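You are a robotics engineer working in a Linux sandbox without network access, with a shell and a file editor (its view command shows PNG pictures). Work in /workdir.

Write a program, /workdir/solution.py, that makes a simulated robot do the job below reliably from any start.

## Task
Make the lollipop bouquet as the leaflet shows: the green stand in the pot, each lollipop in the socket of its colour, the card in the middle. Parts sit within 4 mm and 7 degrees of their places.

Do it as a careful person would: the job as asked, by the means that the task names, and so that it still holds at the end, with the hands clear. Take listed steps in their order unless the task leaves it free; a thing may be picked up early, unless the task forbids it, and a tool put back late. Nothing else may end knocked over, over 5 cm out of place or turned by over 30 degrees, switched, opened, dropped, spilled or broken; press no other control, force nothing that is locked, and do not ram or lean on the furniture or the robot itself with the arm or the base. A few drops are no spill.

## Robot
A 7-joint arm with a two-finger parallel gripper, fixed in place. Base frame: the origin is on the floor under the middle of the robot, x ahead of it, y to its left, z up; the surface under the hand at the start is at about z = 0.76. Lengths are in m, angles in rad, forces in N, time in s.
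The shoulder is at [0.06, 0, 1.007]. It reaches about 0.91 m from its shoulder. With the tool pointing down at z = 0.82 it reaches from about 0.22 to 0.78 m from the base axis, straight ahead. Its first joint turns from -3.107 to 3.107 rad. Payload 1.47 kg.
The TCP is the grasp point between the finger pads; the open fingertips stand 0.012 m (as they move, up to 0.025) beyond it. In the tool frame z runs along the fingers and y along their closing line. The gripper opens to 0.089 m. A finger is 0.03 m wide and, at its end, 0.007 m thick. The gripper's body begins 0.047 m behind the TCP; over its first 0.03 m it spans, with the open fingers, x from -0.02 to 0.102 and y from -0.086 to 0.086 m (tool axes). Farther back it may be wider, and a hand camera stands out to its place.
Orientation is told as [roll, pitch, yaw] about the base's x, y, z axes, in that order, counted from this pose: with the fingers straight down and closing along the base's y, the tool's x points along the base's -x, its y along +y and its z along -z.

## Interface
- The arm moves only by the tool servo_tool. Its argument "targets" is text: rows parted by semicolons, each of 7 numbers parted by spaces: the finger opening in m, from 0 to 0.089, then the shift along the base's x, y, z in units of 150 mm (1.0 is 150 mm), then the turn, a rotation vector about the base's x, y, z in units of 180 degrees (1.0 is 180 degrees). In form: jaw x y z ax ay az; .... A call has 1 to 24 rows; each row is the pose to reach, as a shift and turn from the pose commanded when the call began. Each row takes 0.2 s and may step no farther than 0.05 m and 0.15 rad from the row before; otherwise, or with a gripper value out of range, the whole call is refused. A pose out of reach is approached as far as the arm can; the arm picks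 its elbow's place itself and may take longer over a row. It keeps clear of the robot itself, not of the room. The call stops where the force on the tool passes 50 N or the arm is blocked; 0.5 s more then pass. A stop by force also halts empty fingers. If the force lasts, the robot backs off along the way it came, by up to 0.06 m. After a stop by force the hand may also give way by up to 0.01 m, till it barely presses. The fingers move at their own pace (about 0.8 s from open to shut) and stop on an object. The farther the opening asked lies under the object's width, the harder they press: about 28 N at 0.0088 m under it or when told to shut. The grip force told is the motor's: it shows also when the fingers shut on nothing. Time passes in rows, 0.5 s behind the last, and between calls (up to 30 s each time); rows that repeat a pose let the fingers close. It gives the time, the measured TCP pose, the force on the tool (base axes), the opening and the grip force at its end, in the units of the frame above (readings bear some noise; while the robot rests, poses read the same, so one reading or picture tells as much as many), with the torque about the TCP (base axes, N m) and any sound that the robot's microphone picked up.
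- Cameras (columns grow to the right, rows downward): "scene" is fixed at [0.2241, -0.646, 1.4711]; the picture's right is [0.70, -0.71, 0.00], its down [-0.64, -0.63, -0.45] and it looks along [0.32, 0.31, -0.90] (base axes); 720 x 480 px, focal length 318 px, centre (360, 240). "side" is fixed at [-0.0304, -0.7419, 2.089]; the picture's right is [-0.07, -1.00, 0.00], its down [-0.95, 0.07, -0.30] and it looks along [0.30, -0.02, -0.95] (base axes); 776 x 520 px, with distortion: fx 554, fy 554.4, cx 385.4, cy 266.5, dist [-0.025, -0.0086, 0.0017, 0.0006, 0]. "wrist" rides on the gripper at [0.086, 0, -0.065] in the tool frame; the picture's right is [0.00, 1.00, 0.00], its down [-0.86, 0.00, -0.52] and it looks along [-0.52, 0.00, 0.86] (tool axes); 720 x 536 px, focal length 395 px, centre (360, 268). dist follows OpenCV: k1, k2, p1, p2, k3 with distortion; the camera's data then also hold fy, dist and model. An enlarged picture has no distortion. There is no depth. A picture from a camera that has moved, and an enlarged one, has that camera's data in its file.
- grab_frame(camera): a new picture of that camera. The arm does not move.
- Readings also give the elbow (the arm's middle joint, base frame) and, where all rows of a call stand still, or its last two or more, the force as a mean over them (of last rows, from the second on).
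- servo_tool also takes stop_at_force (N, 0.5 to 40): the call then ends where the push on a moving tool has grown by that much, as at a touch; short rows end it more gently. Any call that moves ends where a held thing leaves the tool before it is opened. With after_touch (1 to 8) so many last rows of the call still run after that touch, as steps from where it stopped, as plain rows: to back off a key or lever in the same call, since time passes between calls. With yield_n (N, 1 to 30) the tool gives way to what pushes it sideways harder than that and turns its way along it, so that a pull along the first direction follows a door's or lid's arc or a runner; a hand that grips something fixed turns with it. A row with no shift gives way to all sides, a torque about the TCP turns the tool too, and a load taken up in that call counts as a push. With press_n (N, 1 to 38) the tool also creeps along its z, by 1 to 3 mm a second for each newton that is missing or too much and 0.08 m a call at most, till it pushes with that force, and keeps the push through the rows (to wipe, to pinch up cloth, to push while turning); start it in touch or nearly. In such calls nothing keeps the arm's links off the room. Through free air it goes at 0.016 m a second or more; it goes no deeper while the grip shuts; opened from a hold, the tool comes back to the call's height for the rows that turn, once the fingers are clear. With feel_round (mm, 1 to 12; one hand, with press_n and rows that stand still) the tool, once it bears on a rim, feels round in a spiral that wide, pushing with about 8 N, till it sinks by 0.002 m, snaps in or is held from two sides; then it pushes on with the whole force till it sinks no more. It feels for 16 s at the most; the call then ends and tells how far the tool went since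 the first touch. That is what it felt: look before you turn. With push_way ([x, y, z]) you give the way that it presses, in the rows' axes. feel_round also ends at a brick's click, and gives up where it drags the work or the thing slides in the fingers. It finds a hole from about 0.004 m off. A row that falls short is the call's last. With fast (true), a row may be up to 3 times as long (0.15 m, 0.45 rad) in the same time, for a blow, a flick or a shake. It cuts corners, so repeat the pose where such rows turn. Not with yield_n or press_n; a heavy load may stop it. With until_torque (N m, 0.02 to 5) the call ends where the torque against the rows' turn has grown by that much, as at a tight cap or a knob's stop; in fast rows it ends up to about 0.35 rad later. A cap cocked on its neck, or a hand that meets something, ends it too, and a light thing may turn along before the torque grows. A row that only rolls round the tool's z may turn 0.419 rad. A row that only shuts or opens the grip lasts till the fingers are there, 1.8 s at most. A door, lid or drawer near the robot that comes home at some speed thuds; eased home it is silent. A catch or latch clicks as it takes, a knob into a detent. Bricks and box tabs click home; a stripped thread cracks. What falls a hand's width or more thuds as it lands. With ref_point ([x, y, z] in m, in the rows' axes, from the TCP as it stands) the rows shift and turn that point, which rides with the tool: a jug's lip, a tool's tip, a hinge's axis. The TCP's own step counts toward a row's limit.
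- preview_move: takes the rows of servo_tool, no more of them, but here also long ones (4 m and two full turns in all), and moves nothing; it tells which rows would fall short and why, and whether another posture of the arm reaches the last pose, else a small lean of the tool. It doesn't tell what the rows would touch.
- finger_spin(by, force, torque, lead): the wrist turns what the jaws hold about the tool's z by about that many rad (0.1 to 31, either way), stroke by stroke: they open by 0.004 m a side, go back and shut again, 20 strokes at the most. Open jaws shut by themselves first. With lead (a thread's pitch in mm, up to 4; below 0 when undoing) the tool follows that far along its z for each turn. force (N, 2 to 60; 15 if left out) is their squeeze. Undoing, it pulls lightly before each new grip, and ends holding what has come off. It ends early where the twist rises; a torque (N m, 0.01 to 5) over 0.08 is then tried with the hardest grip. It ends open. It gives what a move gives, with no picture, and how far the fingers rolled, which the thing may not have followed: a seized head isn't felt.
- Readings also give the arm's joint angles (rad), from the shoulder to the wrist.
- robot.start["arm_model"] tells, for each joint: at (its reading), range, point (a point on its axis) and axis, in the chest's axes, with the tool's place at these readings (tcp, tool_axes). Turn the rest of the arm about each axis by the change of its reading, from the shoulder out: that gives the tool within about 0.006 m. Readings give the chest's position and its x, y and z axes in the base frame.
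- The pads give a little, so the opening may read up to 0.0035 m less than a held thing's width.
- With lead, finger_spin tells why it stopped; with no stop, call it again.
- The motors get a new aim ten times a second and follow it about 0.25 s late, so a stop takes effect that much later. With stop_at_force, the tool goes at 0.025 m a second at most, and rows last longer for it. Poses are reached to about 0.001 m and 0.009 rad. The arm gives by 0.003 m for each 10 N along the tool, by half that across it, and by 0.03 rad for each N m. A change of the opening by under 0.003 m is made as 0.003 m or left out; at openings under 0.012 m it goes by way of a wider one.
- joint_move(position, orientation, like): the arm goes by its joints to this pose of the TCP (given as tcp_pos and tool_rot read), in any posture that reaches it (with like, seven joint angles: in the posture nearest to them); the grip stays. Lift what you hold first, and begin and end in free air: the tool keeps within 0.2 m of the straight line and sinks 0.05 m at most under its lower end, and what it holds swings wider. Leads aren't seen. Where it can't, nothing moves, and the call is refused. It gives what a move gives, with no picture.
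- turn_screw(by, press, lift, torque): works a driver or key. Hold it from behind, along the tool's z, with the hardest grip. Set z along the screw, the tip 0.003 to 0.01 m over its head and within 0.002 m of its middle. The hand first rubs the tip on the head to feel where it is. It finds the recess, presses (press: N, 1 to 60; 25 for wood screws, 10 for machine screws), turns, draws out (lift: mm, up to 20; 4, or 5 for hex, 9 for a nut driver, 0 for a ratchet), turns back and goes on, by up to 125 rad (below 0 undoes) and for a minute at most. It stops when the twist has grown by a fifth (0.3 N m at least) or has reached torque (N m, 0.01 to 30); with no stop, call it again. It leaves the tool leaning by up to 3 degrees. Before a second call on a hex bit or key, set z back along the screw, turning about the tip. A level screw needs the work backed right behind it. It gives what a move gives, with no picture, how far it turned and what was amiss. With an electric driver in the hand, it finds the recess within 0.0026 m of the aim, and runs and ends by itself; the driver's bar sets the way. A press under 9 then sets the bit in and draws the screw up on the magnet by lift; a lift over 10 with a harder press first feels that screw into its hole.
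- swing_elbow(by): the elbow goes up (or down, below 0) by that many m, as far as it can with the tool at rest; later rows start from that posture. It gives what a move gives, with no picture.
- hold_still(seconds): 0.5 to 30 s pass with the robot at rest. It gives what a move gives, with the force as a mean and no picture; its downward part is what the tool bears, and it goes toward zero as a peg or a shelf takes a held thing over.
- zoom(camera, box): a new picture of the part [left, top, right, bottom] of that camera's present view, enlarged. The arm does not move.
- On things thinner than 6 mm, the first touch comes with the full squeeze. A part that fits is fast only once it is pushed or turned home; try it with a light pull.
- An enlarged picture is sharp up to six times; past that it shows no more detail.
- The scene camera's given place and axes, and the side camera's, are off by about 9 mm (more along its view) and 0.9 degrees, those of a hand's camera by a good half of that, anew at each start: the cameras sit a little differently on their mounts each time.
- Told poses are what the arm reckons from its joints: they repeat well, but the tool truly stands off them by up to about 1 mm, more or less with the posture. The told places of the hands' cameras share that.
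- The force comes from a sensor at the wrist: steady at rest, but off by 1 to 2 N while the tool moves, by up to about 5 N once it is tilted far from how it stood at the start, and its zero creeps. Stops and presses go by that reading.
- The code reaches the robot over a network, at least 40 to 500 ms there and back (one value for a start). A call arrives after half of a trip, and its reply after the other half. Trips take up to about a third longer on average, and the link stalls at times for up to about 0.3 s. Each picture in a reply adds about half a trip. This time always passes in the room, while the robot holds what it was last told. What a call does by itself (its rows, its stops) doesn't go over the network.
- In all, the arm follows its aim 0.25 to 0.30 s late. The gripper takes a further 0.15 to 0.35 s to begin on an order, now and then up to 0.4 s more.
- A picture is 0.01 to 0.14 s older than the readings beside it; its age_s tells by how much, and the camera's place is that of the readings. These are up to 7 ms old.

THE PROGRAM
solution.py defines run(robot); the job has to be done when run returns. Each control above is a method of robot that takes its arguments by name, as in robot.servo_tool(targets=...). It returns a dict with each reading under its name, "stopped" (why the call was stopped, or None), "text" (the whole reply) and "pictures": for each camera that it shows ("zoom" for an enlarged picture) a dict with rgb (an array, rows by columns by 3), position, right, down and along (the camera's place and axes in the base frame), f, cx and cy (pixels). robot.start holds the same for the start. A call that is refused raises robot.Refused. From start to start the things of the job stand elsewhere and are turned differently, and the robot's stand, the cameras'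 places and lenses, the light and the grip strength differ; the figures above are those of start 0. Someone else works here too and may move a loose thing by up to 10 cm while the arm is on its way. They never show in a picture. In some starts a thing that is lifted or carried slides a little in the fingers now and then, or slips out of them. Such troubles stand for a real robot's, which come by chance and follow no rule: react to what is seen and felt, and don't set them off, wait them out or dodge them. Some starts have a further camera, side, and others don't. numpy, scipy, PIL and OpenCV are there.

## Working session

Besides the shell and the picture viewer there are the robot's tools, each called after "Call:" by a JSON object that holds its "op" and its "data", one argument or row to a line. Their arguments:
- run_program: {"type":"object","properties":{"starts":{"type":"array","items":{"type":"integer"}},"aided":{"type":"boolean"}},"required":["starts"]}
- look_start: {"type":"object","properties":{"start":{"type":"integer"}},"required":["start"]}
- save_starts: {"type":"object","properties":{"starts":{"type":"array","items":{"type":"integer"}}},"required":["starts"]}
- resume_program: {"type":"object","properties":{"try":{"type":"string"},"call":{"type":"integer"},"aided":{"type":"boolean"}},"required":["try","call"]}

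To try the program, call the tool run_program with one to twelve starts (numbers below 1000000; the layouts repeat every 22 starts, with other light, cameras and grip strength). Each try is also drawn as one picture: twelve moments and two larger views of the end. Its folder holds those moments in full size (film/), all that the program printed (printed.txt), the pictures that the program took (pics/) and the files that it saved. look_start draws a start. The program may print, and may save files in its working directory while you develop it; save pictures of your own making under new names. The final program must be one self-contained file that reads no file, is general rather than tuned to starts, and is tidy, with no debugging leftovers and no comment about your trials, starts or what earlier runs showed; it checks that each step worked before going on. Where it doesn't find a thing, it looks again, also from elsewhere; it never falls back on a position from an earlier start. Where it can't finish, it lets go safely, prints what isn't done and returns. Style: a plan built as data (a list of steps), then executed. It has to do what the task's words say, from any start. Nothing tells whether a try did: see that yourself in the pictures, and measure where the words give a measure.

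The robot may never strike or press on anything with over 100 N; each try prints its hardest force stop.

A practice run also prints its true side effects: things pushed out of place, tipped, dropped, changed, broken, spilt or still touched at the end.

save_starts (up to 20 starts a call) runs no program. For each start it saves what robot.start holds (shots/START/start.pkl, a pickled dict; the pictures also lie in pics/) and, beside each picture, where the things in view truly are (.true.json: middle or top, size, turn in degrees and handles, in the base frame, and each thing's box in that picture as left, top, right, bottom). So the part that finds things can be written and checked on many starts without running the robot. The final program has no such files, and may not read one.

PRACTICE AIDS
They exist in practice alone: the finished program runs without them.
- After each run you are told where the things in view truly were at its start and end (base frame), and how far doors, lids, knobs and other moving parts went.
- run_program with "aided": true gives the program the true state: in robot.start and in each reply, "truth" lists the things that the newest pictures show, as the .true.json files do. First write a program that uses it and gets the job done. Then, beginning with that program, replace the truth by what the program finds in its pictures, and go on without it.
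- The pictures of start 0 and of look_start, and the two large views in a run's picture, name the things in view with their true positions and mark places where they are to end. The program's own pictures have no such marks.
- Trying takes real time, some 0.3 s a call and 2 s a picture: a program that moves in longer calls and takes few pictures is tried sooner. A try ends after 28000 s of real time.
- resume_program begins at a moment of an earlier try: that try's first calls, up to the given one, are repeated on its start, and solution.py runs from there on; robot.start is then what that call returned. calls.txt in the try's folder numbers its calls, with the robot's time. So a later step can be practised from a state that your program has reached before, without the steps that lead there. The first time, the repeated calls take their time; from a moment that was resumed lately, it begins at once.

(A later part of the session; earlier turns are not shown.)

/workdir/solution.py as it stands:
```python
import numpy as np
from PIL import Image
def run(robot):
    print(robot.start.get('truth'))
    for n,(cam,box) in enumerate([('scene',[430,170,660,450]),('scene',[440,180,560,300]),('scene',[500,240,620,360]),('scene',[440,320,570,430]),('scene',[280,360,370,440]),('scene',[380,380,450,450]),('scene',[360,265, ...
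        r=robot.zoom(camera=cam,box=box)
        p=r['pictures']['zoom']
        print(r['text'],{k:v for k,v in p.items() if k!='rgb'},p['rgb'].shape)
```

View /workdir/pics/m0.png

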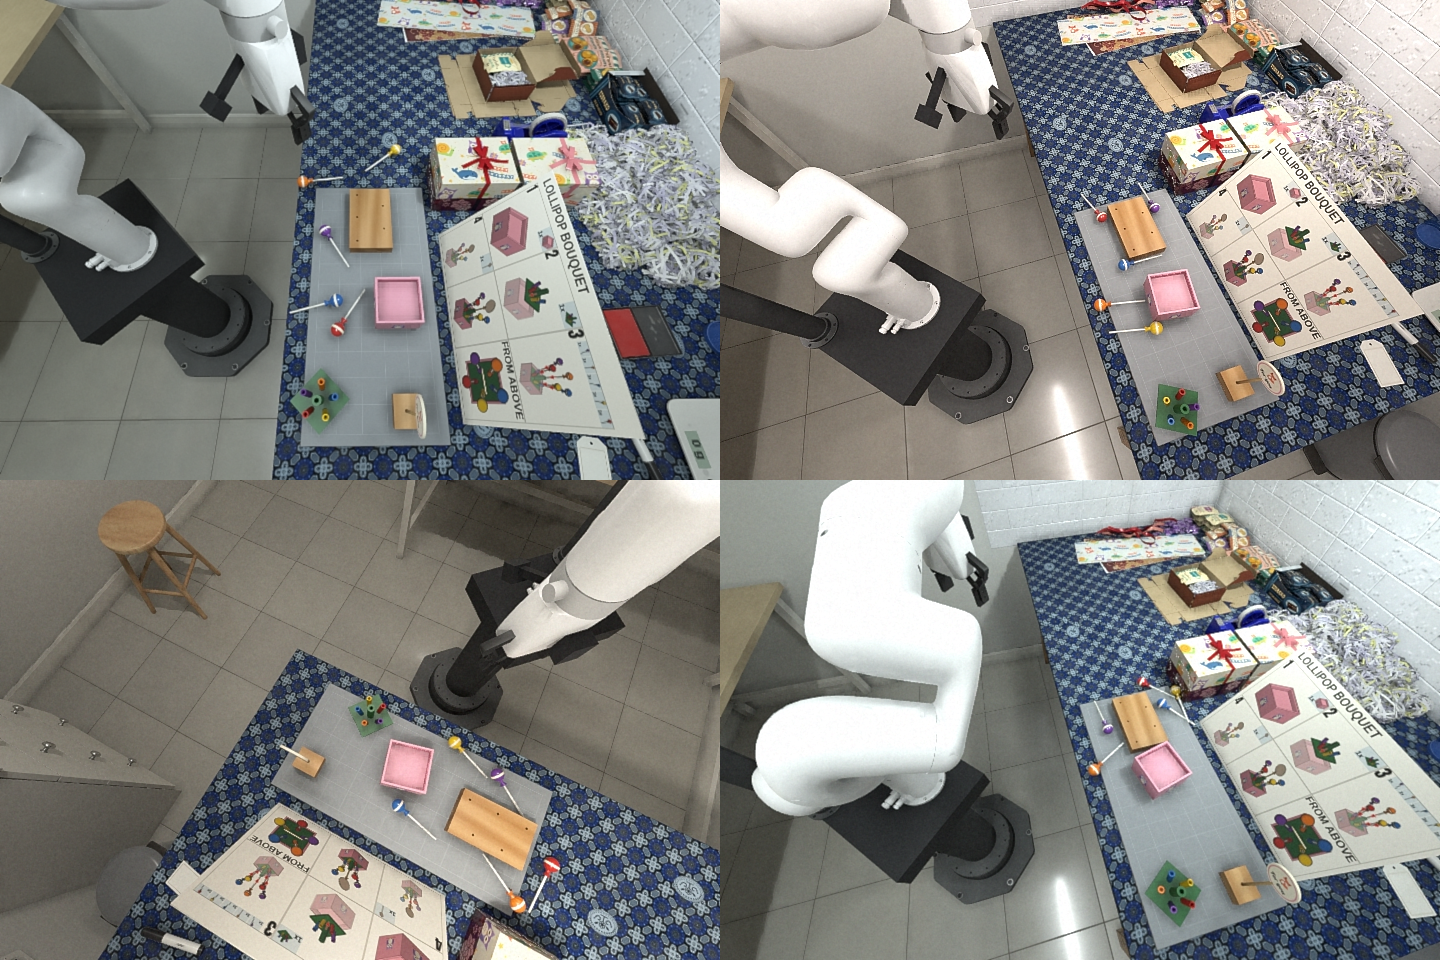

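View /workdir/pics/m1.png

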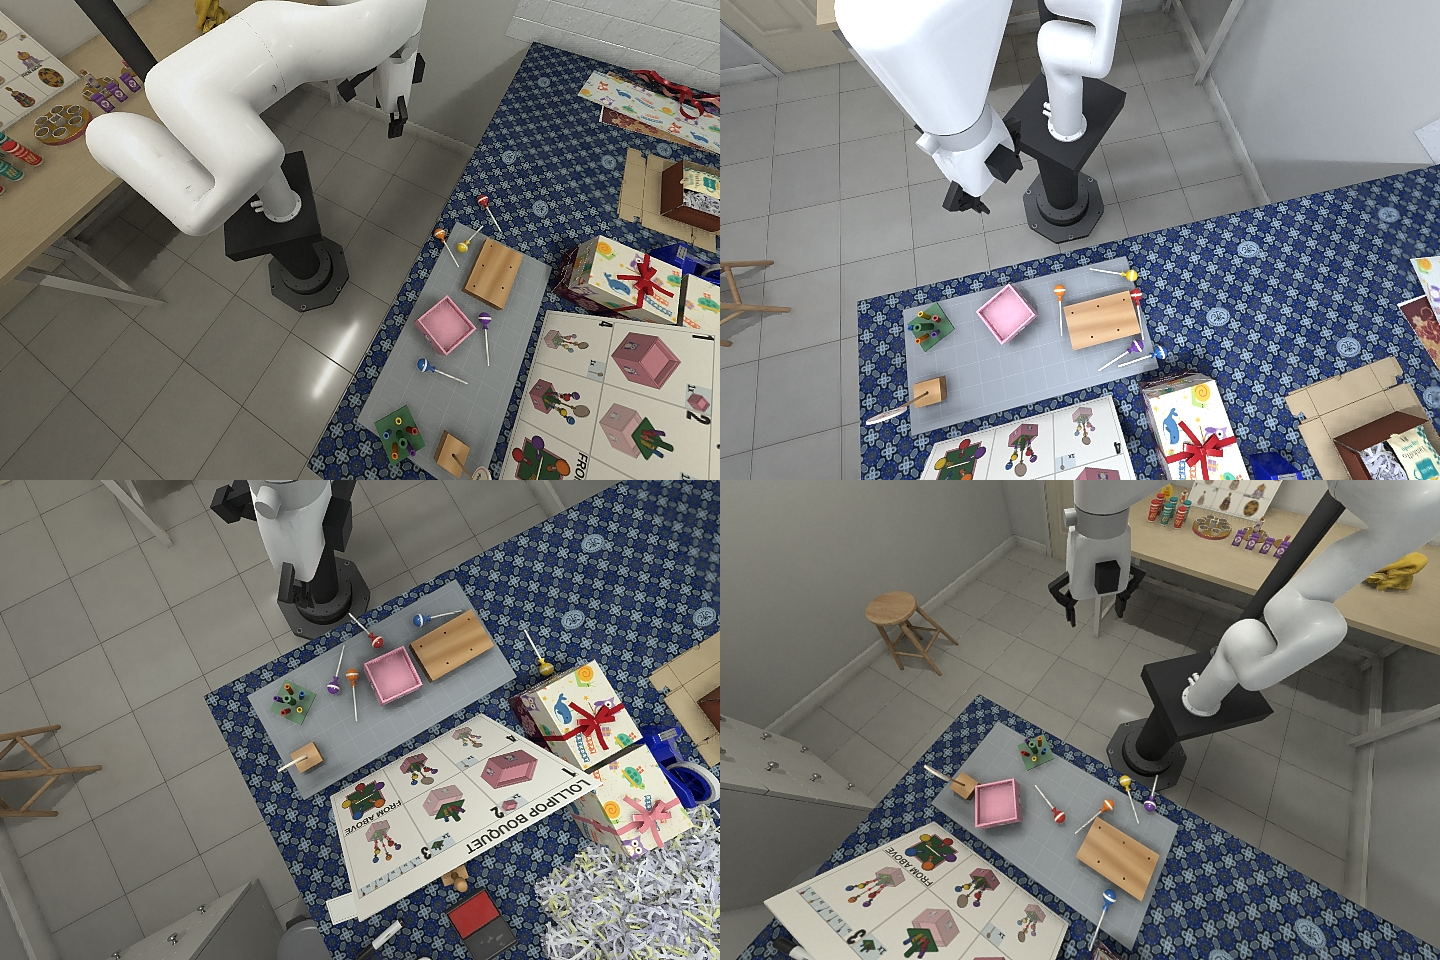

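View /workdir/pics/m2.png

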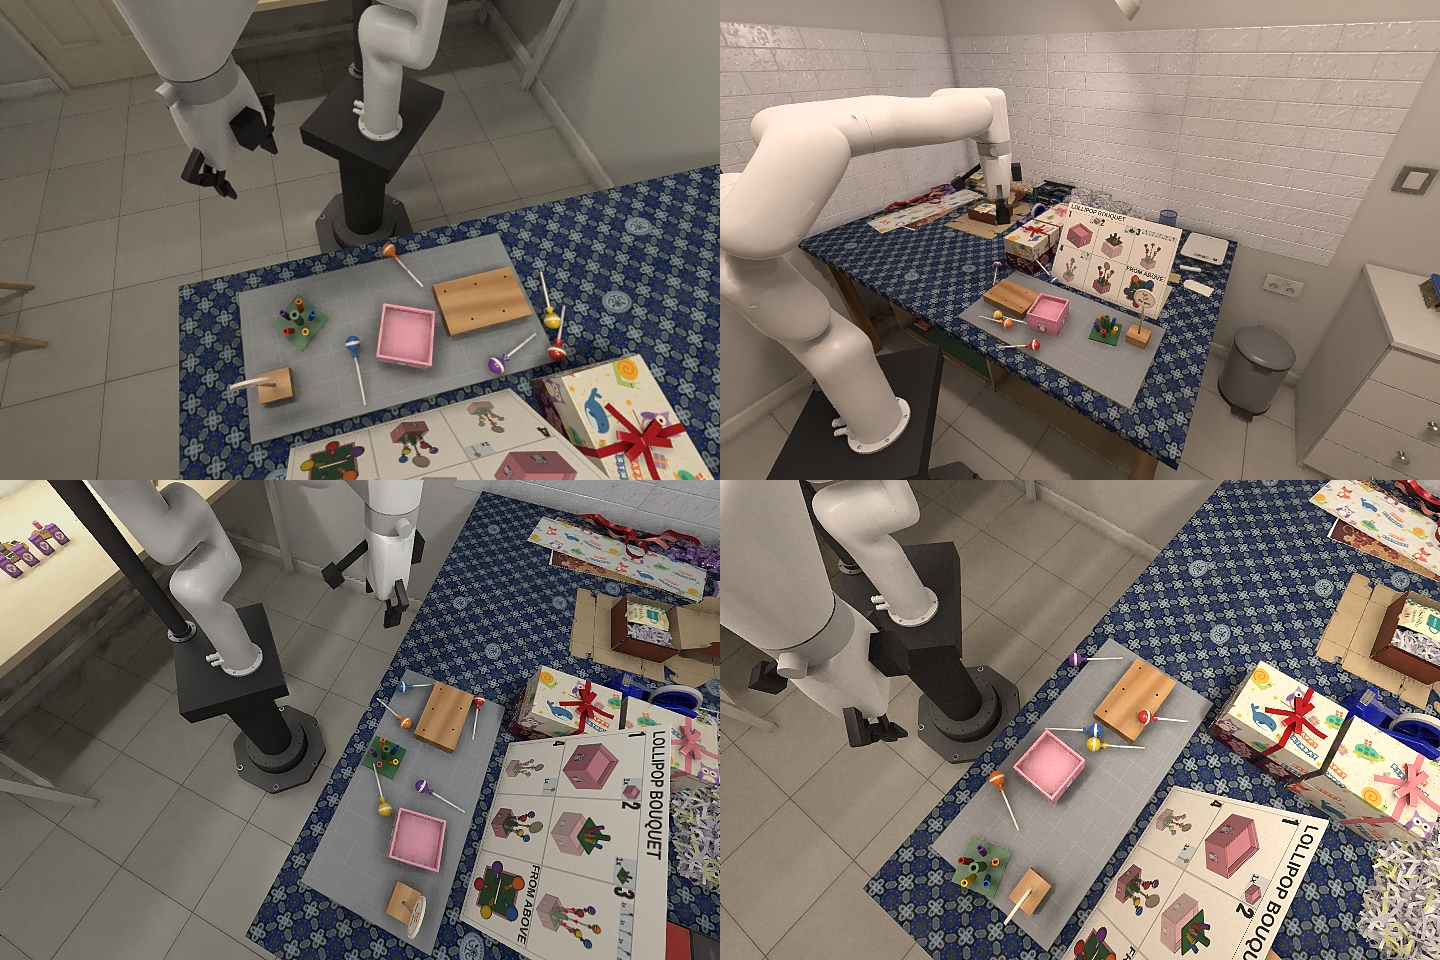

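```bash
mkdir -p /workdir/dev && cd /workdir; cat > dev/base.py <<'EOF'
import numpy as np, cv2, pickle, time, os
from scipy.spatial.transform import Rotation as Rot
R0 = np.diag([-1.0, 1.0, -1.0])
def unit(v):
    v=np.asarray(v,float); return v/np.linalg.norm(v)
def rpy2R(r): return Rot.from_euler('xyz', r).as_matrix() @ R0
def R2rpy(R): return Rot.from_matrix(R @ R0).as_euler('xyz')
def Rz(a): return Rot.from_rotvec([0,0,a]).as_matrix()
CAM_P=np.array([0.086,0,-0.065]); CAM_A=unit([-0.516,0,0.856])
class Bot:
    def __init__(s, robot):
        s.r=robot; s.last=robot.start; s.jaw=robot.start['width']; s.log=[]
    def pose(s): return np.array(s.last['tcp_pos']), rpy2R(s.last['tool_rot'])
    def take(s,r):
        if 'tcp_pos' in r: s.last=r
        return r
    def go(s,p,R,jaw=None,step=0.04,**kw):
        if jaw is not None: s.jaw=jaw
        s.jaw=min(s.jaw,0.089)
        while True:
            p0,Rn=s.pose(); d=np.array(p)-p0; w=Rot.from_matrix(R@Rn.T).as_rotvec()
            n=int(max(1,np.ceil(np.linalg.norm(d)/step),np.ceil(np.linalg.norm(w)/0.13)))
            m=min(n,23)
            rows=[[s.jaw,*(d*k/n/0.15),*(w*k/n/np.pi)] for k in range(1,m+1)]
            if m==n and not kw: rows.append(rows[-1])
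            r=s.take(s.r.servo_tool(targets='; '.join(' '.join('%.6f'%x for x in q) for q in rows),**kw))
            if m==n or r['stopped']: return r
def look_pose(target,dist,az,el):
    """camera at azimuth az, elevation el from the target"""
    a=-np.array([np.cos(az)*np.cos(el),np.sin(az)*np.cos(el),np.sin(el)])
    right=np.array([np.sin(az),-np.cos(az),0.]); down=np.cross(a,right)
    Rc=np.array([right,down,a]).T
    Rt=np.array([[0,1,0],np.cross(CAM_A,[0,1,0]),CAM_A]).T
    R=Rc@Rt.T
    return np.array(target)-a*dist-R@CAM_P,R
def proj(pic,P):
    d=np.asarray(P)-pic['position']
    return np.stack([d@pic['right'],d@pic['down']],-1)/(d@pic['along'])[...,None]*pic['f']+[pic['cx'],pic['cy']]
EOF
cat > dev/p1.py <<'EOF'
def run(robot):
    print(os.getcwd(), os.listdir('.'), os.path.exists('/workdir/dev'), os.cpu_count())
    b=Bot(robot); T={t['name']:t for t in robot.start['truth']}
    data=[]
    def shot(tag,target,size):
        t0=time.time()
        r=robot.grab_frame(camera='wrist'); pic=r['pictures']['wrist']
        print(r['text'],list(r.keys()),time.time()-t0)
        uv=proj(pic,target); h=size/2*pic['f']/np.linalg.norm(target-pic['position'])
        box=[int(max(0,uv[0]-h*1.34)),int(max(0,uv[1]-h)),int(min(719,uv[0]+h*1.34)),int(min(535,uv[1]+h))]
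        z=robot.zoom(camera='wrist',box=box)['pictures']['zoom']
        data.append(dict(tag=tag,p=b.pose()[0],R=b.pose()[1],pic=pic,zoom=z,q=b.last['joint angles']))
    st=np.array(T['green stand']['centre'])
    first=True
    for az,el,dist in [(130,70,.3),(160,60,.3),(200,60,.3),(250,70,.3),(180,85,.3),(140,50,.27)]:
        p,R=look_pose(st,dist,np.radians(az),np.radians(el))
        t0=time.time()
        r=b.go(p,R)
        print(az,el,p,time.time()-t0,r['text'],list(r['pictures']) if 'pictures' in r else None)
        shot('stand',st,0.13)
    pickle.dump(data,open('data.pkl','wb'))
EOF
cat dev/base.py dev/p1.py > solution.py; python3 -c "
exec(open('dev/base.py').read())
for az,el,dist in [(130,70,.3),(160,60,.3),(200,60,.3),(250,70,.3),(180,85,.3),(140,50,.27)]:
    p,R=look_pose([0.166,-0.605,0.801],dist,np.radians(az),np.radians(el)); print(p.round(3),R2rpy(R).round(2))
"
```

```text
[ 0.146 -0.581  1.003] [ 0.    0.19 -0.87]
[ 0.105 -0.583  0.994] [-0.    0.02 -0.35]
[ 0.105 -0.627  0.994] [0.   0.02 0.35]
[ 0.155 -0.634  1.003] [0.   0.19 1.22]
[ 0.189 -0.605  1.004] [-0.    0.46 -0.  ]
[ 0.106 -0.555  0.957] [ 0.   -0.16 -0.7 ]
```

Call:
{"op": "run_program", "data": {
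  "starts": [0],
  "aided": true
}}

```text
start 0: the program ran to its end; ended at 18 s after 18 calls; force stops 0; side effects: none; picture: runs/004_start0/film.png
truly, at the start (base frame, m): pink flower pot middle [0.416, -0.587, 0.802], turned -45.0 degrees; green stand middle [0.166, -0.605, 0.801], turned -89.0 degrees; red lollipop middle [0.333, -0.521, 0.778], turned -78.0 degrees; yellow lollipop middle [0.713, -0.273, 0.769], turned 78.0 degrees; blue lollipop middle [0.289, -0.457, 0.775], turned 57.0 degrees; orange lollipop middle [0.535, -0.2, 0.769], turned -118.0 degrees; purple lollipop middle [0.422, -0.38, 0.778], turned 168.0 degrees; round greeting card middle [0.273, -0.741, 0.867], turned -135.0 degrees; lollipop holder middle [0.534, -0.392, 0.784], turned -135.0 degrees; grey work board middle [0.4, -0.527, 0.764], turned -135.0 degrees
truly, at the end (base frame, m): pink flower pot middle [0.416, -0.587, 0.802], turned -45.0 degrees; green stand middle [0.166, -0.605, 0.801], turned -89.0 degrees; red lollipop middle [0.333, -0.521, 0.778], turned -78.0 degrees; yellow lollipop middle [0.713, -0.273, 0.769], turned 78.0 degrees; blue lollipop middle [0.289, -0.457, 0.775], turned 57.0 degrees; orange lollipop middle [0.535, -0.2, 0.769], turned -118.0 degrees; purple lollipop middle [0.422, -0.38, 0.778], turned 168.0 degrees; round greeting card middle [0.273, -0.741, 0.867], turned -135.0 degrees; card holder middle [0.272, -0.739, 0.784], turned -135.0 degrees; grey work board middle [0.4, -0.527, 0.764], turned -135.0 degrees
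ol's z of: [1.222, -5.236]
chest position: [0.0001, -0.0, 1.0069]
chest axes: [[1.0, 0.0, 0.0], [0.0, 1.0, 0.0], [0.0, 0.0, 1.0]] []
taken ['stopped', 'text', 'taken', 'truth', 'pictures'] 0.9048910140991211
200 60 [ 0.10469216 -0.62731423  0.99419564] 1.5777599811553955 time: 8.2
tcp_pos: [0.105, -0.6267, 0.9944]
tool_rot: [0.004, 0.018, 0.349]
contact_force: [0.2, 0.1, 0.3]
wrist_torque: [-0.02, 0.03, 0.0]
width: 0.0887
grip_force: 0.1
joint angles: [-1.36, 0.572, -0.202, 1.187, 0.093, 1.391, 1.246]
elbow: [0.092, -0.2, 1.226]
joints allow a turn about the tool's z of: [1.92, -4.538]
chest position: [0.0001, -0.0, 1.0069]
chest axes: [[1.0, 0.0, 0.0], [0.0, 1.0, 0.0], [0.0, 0.0, 1.0]] []
taken ['stopped', 'text', 'taken', 'truth', 'pictures'] 0.6874101161956787
250 70 [ 0.15549889 -0.63385156  1.0025898 ] 1.8785488605499268 time: 11.1
tcp_pos: [0.1556, -0.6345, 1.003]
tool_rot: [-0.007, 0.191, 1.216]
contact_force: [0.2, 0.2, 0.4]
wrist_torque: [-0.02, 0.03, 0.0]
width: 0.0887
grip_force: 0.0
joint angles: [-1.319, 0.45, -0.096, 1.388, -0.052, 1.138, 0.539]
elbow: [0.0989, -0.1699, 1.248]
joints allow a turn about the tool's z of: [2.618, -3.84]
chest position: [0.0001, -0.0, 1.0069]
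chest axes: [[1.0, 0.0, 0.0], [0.0, 1.0, 0.0], [0.0, 0.0, 1.0]] []
taken ['stopped', 'text', 'taken', 'truth', 'pictures'] 0.8507652282714844
180 85 [ 0.18851828 -0.605       1.00366736] 2.122393846511841 time: 14.6
tcp_pos: [0.1894, -0.605, 1.0034]
tool_rot: [0.003, 0.457, 0.003]
contact_force: [0.1, 0.1, -0.2]
wrist_torque: [-0.03, 0.03, 0.01]
width: 0.0887
grip_force: 0.1
joint angles: [-1.016, 0.705, -0.323, 1.007, -0.23, 1.595, 1.869]
elbow: [0.1661, -0.202, 1.1979]
joints allow a turn about the tool's z of: [1.222, -5.061]
chest position: [0.0001, -0.0, 1.0069]
chest axes: [[1.0, 0.0, 0.0], [0.0, 1.0, 0.0], [0.0, 0.0, 1.0]] []
taken ['stopped', 'text', 'taken', 'truth', 'pictures'] 0.6612071990966797
140 50 [ 0.10585348 -0.55453108  0.95695   ] 1.8909368515014648 time: 17.7
tcp_pos: [0.1052, -0.5543, 0.9569]
tool_rot: [0.002, -0.161, -0.696]
contact_force: [0.4, 0.4, 0.1]
wrist_torque: [-0.05, 0.06, -0.01]
width: 0.0887
grip_force: 0.0
joint angles: [-1.182, 0.234, -0.386, 1.827, 0.248, 1.005, 2.162]
elbow: [0.0849, -0.1141, 1.2811]
joints allow a turn about the tool's z of: [0.873, -5.236]
chest position: [0.0001, -0.0, 1.0069]
chest axes: [[1.0, 0.0, 0.0], [0.0, 1.0, 0.0], [0.0, 0.0, 1.0]] []
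taken ['stopped', 'text', 'taken', 'truth', 'pictures'] 0.8345773220062256
```

```bash
cd /workdir; head -20 runs/004_start0/printed.txt; ls runs/004_start0 runs/004_start0/pics; cat runs/004_start0/calls.txt | cut -c1-200; python3 -c "
import pickle,numpy as np,cv2
from PIL import Image
d=pickle.load(open('runs/004_start0/data.pkl','rb'))
ims=[cv2.resize(x['zoom']['rgb'],(720,536)) for x in d]
Image.fromarray(np.vstack([np.hstack(ims[2*i:2*i+2]) for i in range(3)])).save('pics/a.png')
"
```

```text
/workdir/runs/004_start0 ['.link', 'solution.py', 'printed.txt', 'pics'] True 2
130 70 [ 0.14626437 -0.58147999  1.0025898 ] 2.012218713760376 time: 3.1
tcp_pos: [0.1462, -0.5809, 1.0025]
tool_rot: [0.005, 0.194, -0.869]
contact_force: [0.3, -0.3, -0.2]
wrist_torque: [0.05, 0.03, 0.0]
width: 0.0887
grip_force: 0.0
joint angles: [-1.141, 0.607, -0.394, 1.115, 0.113, 1.618, 2.519]
elbow: [0.1281, -0.1971, 1.2198]
joints allow a turn about the tool's z of: [0.524, -5.934]
chest position: [0.0001, -0.0, 1.0069]
chest axes: [[1.0, -0.0001, 0.0], [0.0001, 1.0, 0.0], [0.0, 0.0, 1.0]] []
taken ['stopped', 'text', 'taken', 'truth', 'pictures'] 0.6616551876068115
160 60 [ 0.10469216 -0.58268577  0.99419564] 1.3699853420257568 time: 5.6
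tcp_pos: [0.1045, -0.5832, 0.9941]
tool_rot: [-0.005, 0.023, -0.349]
contact_force: [0.1, -0.2, 0.2]
wrist_torque: [0.03, 0.02, 0.0]
width: 0.0887
runs/004_start0:
calls.txt
data.pkl
film
film.png
pics
printed.txt
solution.py

runs/004_start0/pics:
000_scene.json
000_scene.png
000_side.json
000_side.png
000_wrist.json
000_wrist.png
002_wrist.json
002_wrist.png
003_zoom.json
003_zoom.png
006_wrist.json
006_wrist.png
007_zoom.json
007_zoom.png
009_wrist.json
009_wrist.png
010_zoom.json
010_zoom.png
013_wrist.json
013_wrist.png
014_zoom.json
014_zoom.png
016_wrist.json
016_wrist.png
017_zoom.json
017_zoom.png
020_wrist.json
020_wrist.png
021_zoom.json
021_zoom.png
1 3.1 s servo_tool
2 3.3 s grab_frame
3 3.5 s zoom
4 5.6 s servo_tool
5 5.7 s grab_frame
6 6.0 s zoom
7 8.2 s servo_tool
8 8.4 s grab_frame
9 8.7 s zoom
10 11.1 s servo_tool
11 11.3 s grab_frame
12 11.5 s zoom
13 14.6 s servo_tool
14 14.7 s grab_frame
15 15.0 s zoom
16 17.7 s servo_tool
17 17.8 s grab_frame
18 18.1 s zoom
```

View /workdir/pics/a.png

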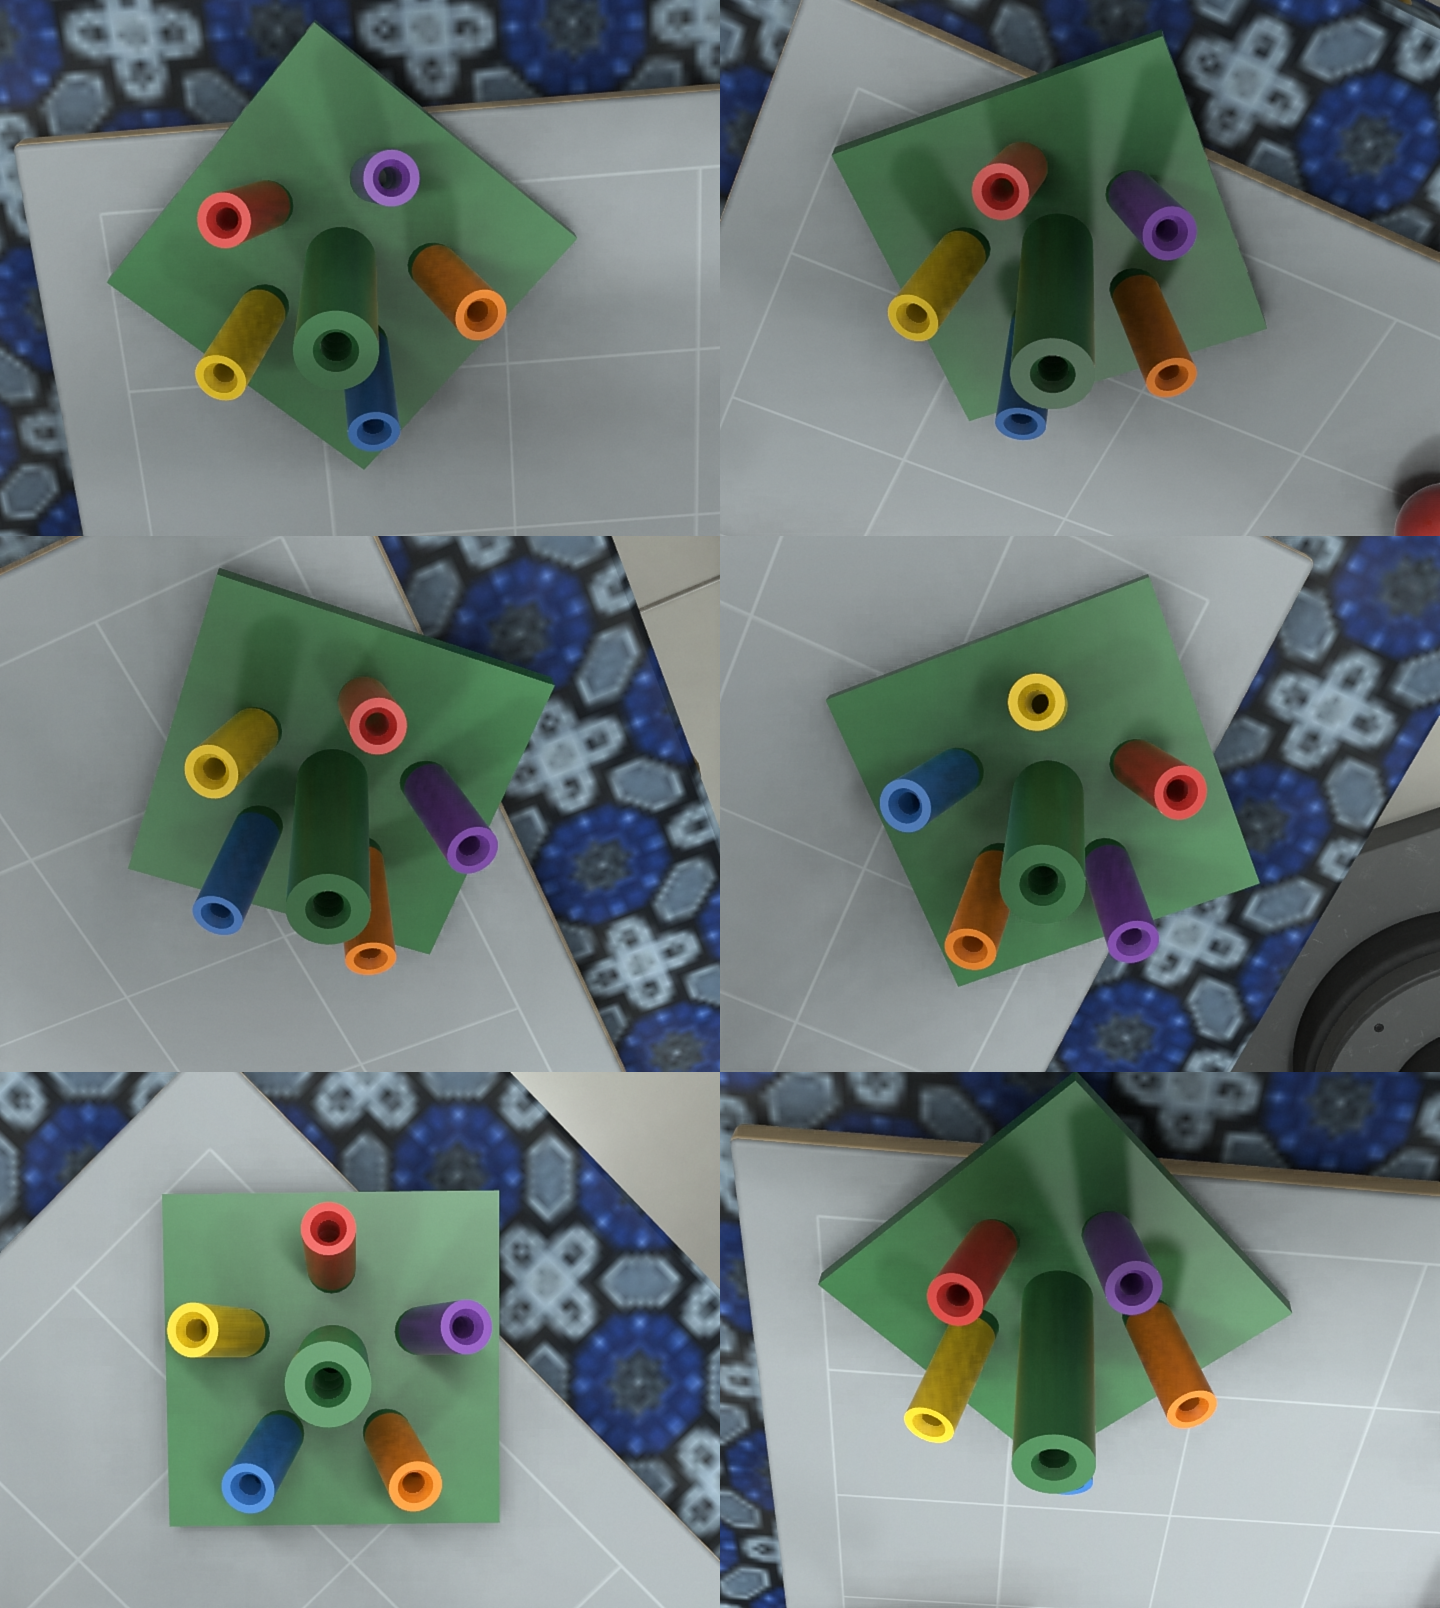

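```bash
cd /workdir; cat > dev/p2.py <<'EOF'
def run(robot):
    b=Bot(robot); T={t['name']:t for t in robot.start['truth']}
    data=[]
    def zoomat(cam,pic,target,size):
        uv=proj(pic,target); h=size/2*pic['f']/((target-pic['position'])@pic['along'])
        H,W=pic['rgb'].shape[:2]
        box=[int(max(0,uv[0]-h*W/H)),int(max(0,uv[1]-h)),int(min(W,uv[0]+h*W/H)),int(min(H,uv[1]+h))]
        return robot.zoom(camera=cam,box=box)['pictures']['zoom']
    def shot(tag,target,size):
        r=robot.grab_frame(camera='wrist'); pic=r['pictures']['wrist']
        z=zoomat('wrist',pic,target,size)
        data.append(dict(tag=tag,p=b.pose()[0],R=b.pose()[1],pic=pic,zoom=z,q=b.last['joint angles']))
    def views(tag,c,vs,size):
        c=np.array(c)
        for az,el,dist in vs:
            p,R=look_pose(c,dist,np.radians(az),np.radians(el))
            r=b.go(p,R)
            print(tag,az,el,p,r['stopped'],r['tcp_pos'],r['joint angles'])
            shot(tag,c,size)
    sc=robot.start['pictures']['scene']
    for k,(yaw) in enumerate([0,-0.0+0.8,0.8+1.57]):
        b.go([0.43,-0.30,1.05],Rz(yaw)@R0,jaw=[0.089,0.03,0.0][k])
        data.append(dict(tag='grip',p=b.pose()[0],R=b.pose()[1],pic=robot.grab_frame(camera='wrist')['pictures']['wrist'],zoom=zoomat('scene',sc,b.pose()[0]+[0,0,0.08],0.3)))
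    b.go([0.43,-0.30,1.05],R0,jaw=0.089)
    views('lolli',T['purple lollipop']['centre'],[(180,85,.25),(120,60,.25),(170,45,.25),(240,60,.25)],0.13)
    views('pot',T['pink flower pot']['centre'],[(180,88,.3),(135,50,.3),(180,50,.3),(225,55,.33),(90,55,.33)],0.15)
    b.go([0.3,-0.5,1.1],R0)
    views('card',[0.273,-0.741,0.9],[(135,40,.3),(170,45,.3),(100,45,.3)],0.16)
    b.go([0.3,-0.5,1.1],R0)
    views('leaf',[0.53,-0.68,0.86],[(135,40,.42)],0.35)
    for box in [[100,150,360,340],[360,150,620,340],[230,150,490,340],[100,300,360,500],[360,300,620,500],[230,300,490,500]]:
        data.append(dict(tag='leaf',zoom=robot.zoom(camera='wrist',box=box)['pictures']['zoom']))
    pickle.dump(data,open('data.pkl','wb'))
EOF
cat dev/base.py dev/p2.py > solution.py
cat > dev/mont.py <<'EOF'
import pickle,sys,numpy as np,cv2
from PIL import Image
def mont(ims,out,cols=2,size=(720,536)):
    ims=[cv2.resize(i,size,interpolation=cv2.INTER_AREA) for i in ims]
    while len(ims)%cols: ims.append(np.zeros_like(ims[0]))
    Image.fromarray(np.vstack([np.hstack(ims[i:i+cols]) for i in range(0,len(ims),cols)])).save(out)
EOF
```

```text
(no output)
```

Call:
{"op": "run_program", "data": {
  "starts": [0],
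  "aided": true
}}

```text
start 0: the program ran to its end; ended at 58 s after 57 calls; force stops 0; side effects: none; picture: runs/005_start0/film.png
truly, at the start (base frame, m): pink flower pot middle [0.416, -0.587, 0.802], turned -45.0 degrees; green stand middle [0.166, -0.605, 0.801], turned -89.0 degrees; red lollipop middle [0.333, -0.521, 0.778], turned -78.0 degrees; yellow lollipop middle [0.713, -0.273, 0.769], turned 78.0 degrees; blue lollipop middle [0.289, -0.457, 0.775], turned 57.0 degrees; orange lollipop middle [0.535, -0.2, 0.769], turned -118.0 degrees; purple lollipop middle [0.422, -0.38, 0.778], turned 168.0 degrees; round greeting card middle [0.273, -0.741, 0.867], turned -135.0 degrees; lollipop holder middle [0.534, -0.392, 0.784], turned -135.0 degrees; grey work board middle [0.4, -0.527, 0.764], turned -135.0 degrees
truly, at the end (base frame, m): pink flower pot middle [0.416, -0.587, 0.802], turned -45.0 degrees; green stand middle [0.166, -0.605, 0.801], turned -89.0 degrees; red lollipop middle [0.333, -0.521, 0.778], turned -78.0 degrees; yellow lollipop middle [0.713, -0.273, 0.769], turned 78.0 degrees; blue lollipop middle [0.289, -0.457, 0.775], turned 57.0 degrees; orange lollipop middle [0.535, -0.2, 0.769], turned -118.0 degrees; purple lollipop middle [0.422, -0.38, 0.778], turned 168.0 degrees; round greeting card middle [0.273, -0.741, 0.867], turned -135.0 degrees; grey work board middle [0.4, -0.527, 0.764], turned -135.0 degrees; lollipop holder middle [0.534, -0.392, 0.784], turned -135.0 degrees; leaflet middle [0.552, -0.757, 0.893], turned -135.0 degrees; card holder middle [0.272, -0.739, 0.784], turned -135.0 degrees
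lolli 180 85 [ 0.44887607 -0.38        0.93085763] None [0.4486, -0.3795, 0.9304] [-0.613, 0.59, -0.052, 1.325, -0.248, 1.597, 2.522]
lolli 120 60 [ 0.40187878 -0.34514903  0.92789437] None [0.402, -0.3454, 0.9282] [0.454, 0.412, -1.375, 2.009, 0.456, 1.108, 3.061]
lolli 170 45 [ 0.3455132  -0.36651331  0.91237134] None [0.3458, -0.3663, 0.9122] [0.909, 0.168, -1.901, 2.309, 0.483, 0.773, 2.007]
lolli 240 60 [ 0.40187878 -0.41485097  0.92789437] None [0.4015, -0.4149, 0.9276] [1.304, -0.515, -1.997, 1.81, -0.534, 1.159, 1.574]
pot 180 88 [ 0.44909421 -0.587       1.0032111 ] None [0.4343, -0.5279, 0.9779] [2.239, -1.107, -2.683, 0.33, -0.721, 1.932, 1.946]
pot 135 50 [ 0.34684543 -0.51784543  0.98093134] None [0.3453, -0.5187, 0.9813] [1.377, -0.393, -2.33, 1.665, -0.284, 1.059, 3.033]
pot 180 50 [ 0.31820067 -0.587       0.98093134] None [0.3192, -0.5859, 0.9802] [1.377, -0.726, -2.246, 1.243, -0.424, 1.326, 2.197]
pot 225 55 [ 0.34596845 -0.65703155  1.01334878] None [0.3335, -0.6233, 0.9979] [1.824, -1.101, -2.365, 0.323, -0.581, 1.784, 1.651]
pot 90 55 [ 0.416      -0.48796043  1.01334878] None [0.3884, -0.5315, 1.0094] [2.053, -0.466, -3.056, 1.316, -0.014, 1.281, 3.061]
card 135 40 [ 0.18292546 -0.65092546  1.05923029] None [0.183, -0.6509, 1.0586] [1.342, -0.492, -2.641, 1.271, -0.052, 1.159, 2.562]
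card 170 45 [ 0.16169499 -0.72137392  1.06972668] None [0.1717, -0.6884, 1.064] [1.55, -0.984, -2.635, 0.361, -0.199, 1.663, 2.224]
card 100 45 [ 0.25337392 -0.62969499  1.06972668] None [0.237, -0.641, 1.0704] [1.77, -0.483, -3.051, 1.173, -0.017, 1.236, 3.058]
leaf 135 40 [ 0.37492443 -0.52492443  1.09636481] None [0.3745, -0.525, 1.0967] [1.576, -0.25, -2.548, 1.51, -0.077, 1.107, 2.943]
```

```bash
cd /workdir; python3 -c "
import sys; sys.path.insert(0,'dev')
from mont import *
d=pickle.load(open('runs/005_start0/data.pkl','rb'))
mont([x[k] ['rgb'] for x in d if x['tag']=='grip' for k in ('zoom','pic')],'pics/a.png')
mont([x['zoom']['rgb'] for x in d if x['tag']=='lolli'],'pics/b.png')
mont([x['zoom']['rgb'] for x in d if x['tag'] in('pot','card')],'pics/c.png',3,(600,446))
mont([x['zoom']['rgb'][::-1,::-1] for x in d if x['tag']=='leaf'][1:],'pics/d.png')
mont([x['pic']['rgb'][::-1,::-1] for x in d if x['tag']=='leaf' and 'pic' in x],'pics/e.png',1)
"; cat runs/005_start0/pics/*wrist.json | tail -c 600; ls runs/005_start0/pics | tail -5
```

```text
}{"position": [0.0831, -0.6436, 1.1031], "right": [0.4412, 0.8974, -0.005], "down": [0.6076, -0.2947, 0.7375], "along": [0.6603, -0.3284, -0.6754], "f": 395.0, "cx": 360.0, "cy": 268.0, "age_s": 0.13}{"position": [0.2033, -0.548, 1.1114], "right": [0.9354, 0.3537, 0.0028], "down": [0.2455, -0.6549, 0.7146], "along": [0.2547, -0.6678, -0.6994], "f": 395.0, "cx": 360.0, "cy": 268.0, "age_s": 0.125}{"position": [0.3042, -0.4526, 1.1303], "right": [0.7084, 0.7058, -0.0023], "down": [0.4569, -0.4561, 0.7637], "along": [0.5379, -0.5421, -0.6456], "f": 395.0, "cx": 360.0, "cy": 268.0, "age_s": 0.122}064_zoom.png
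065_zoom.json
065_zoom.png
066_zoom.json
066_zoom.png
```

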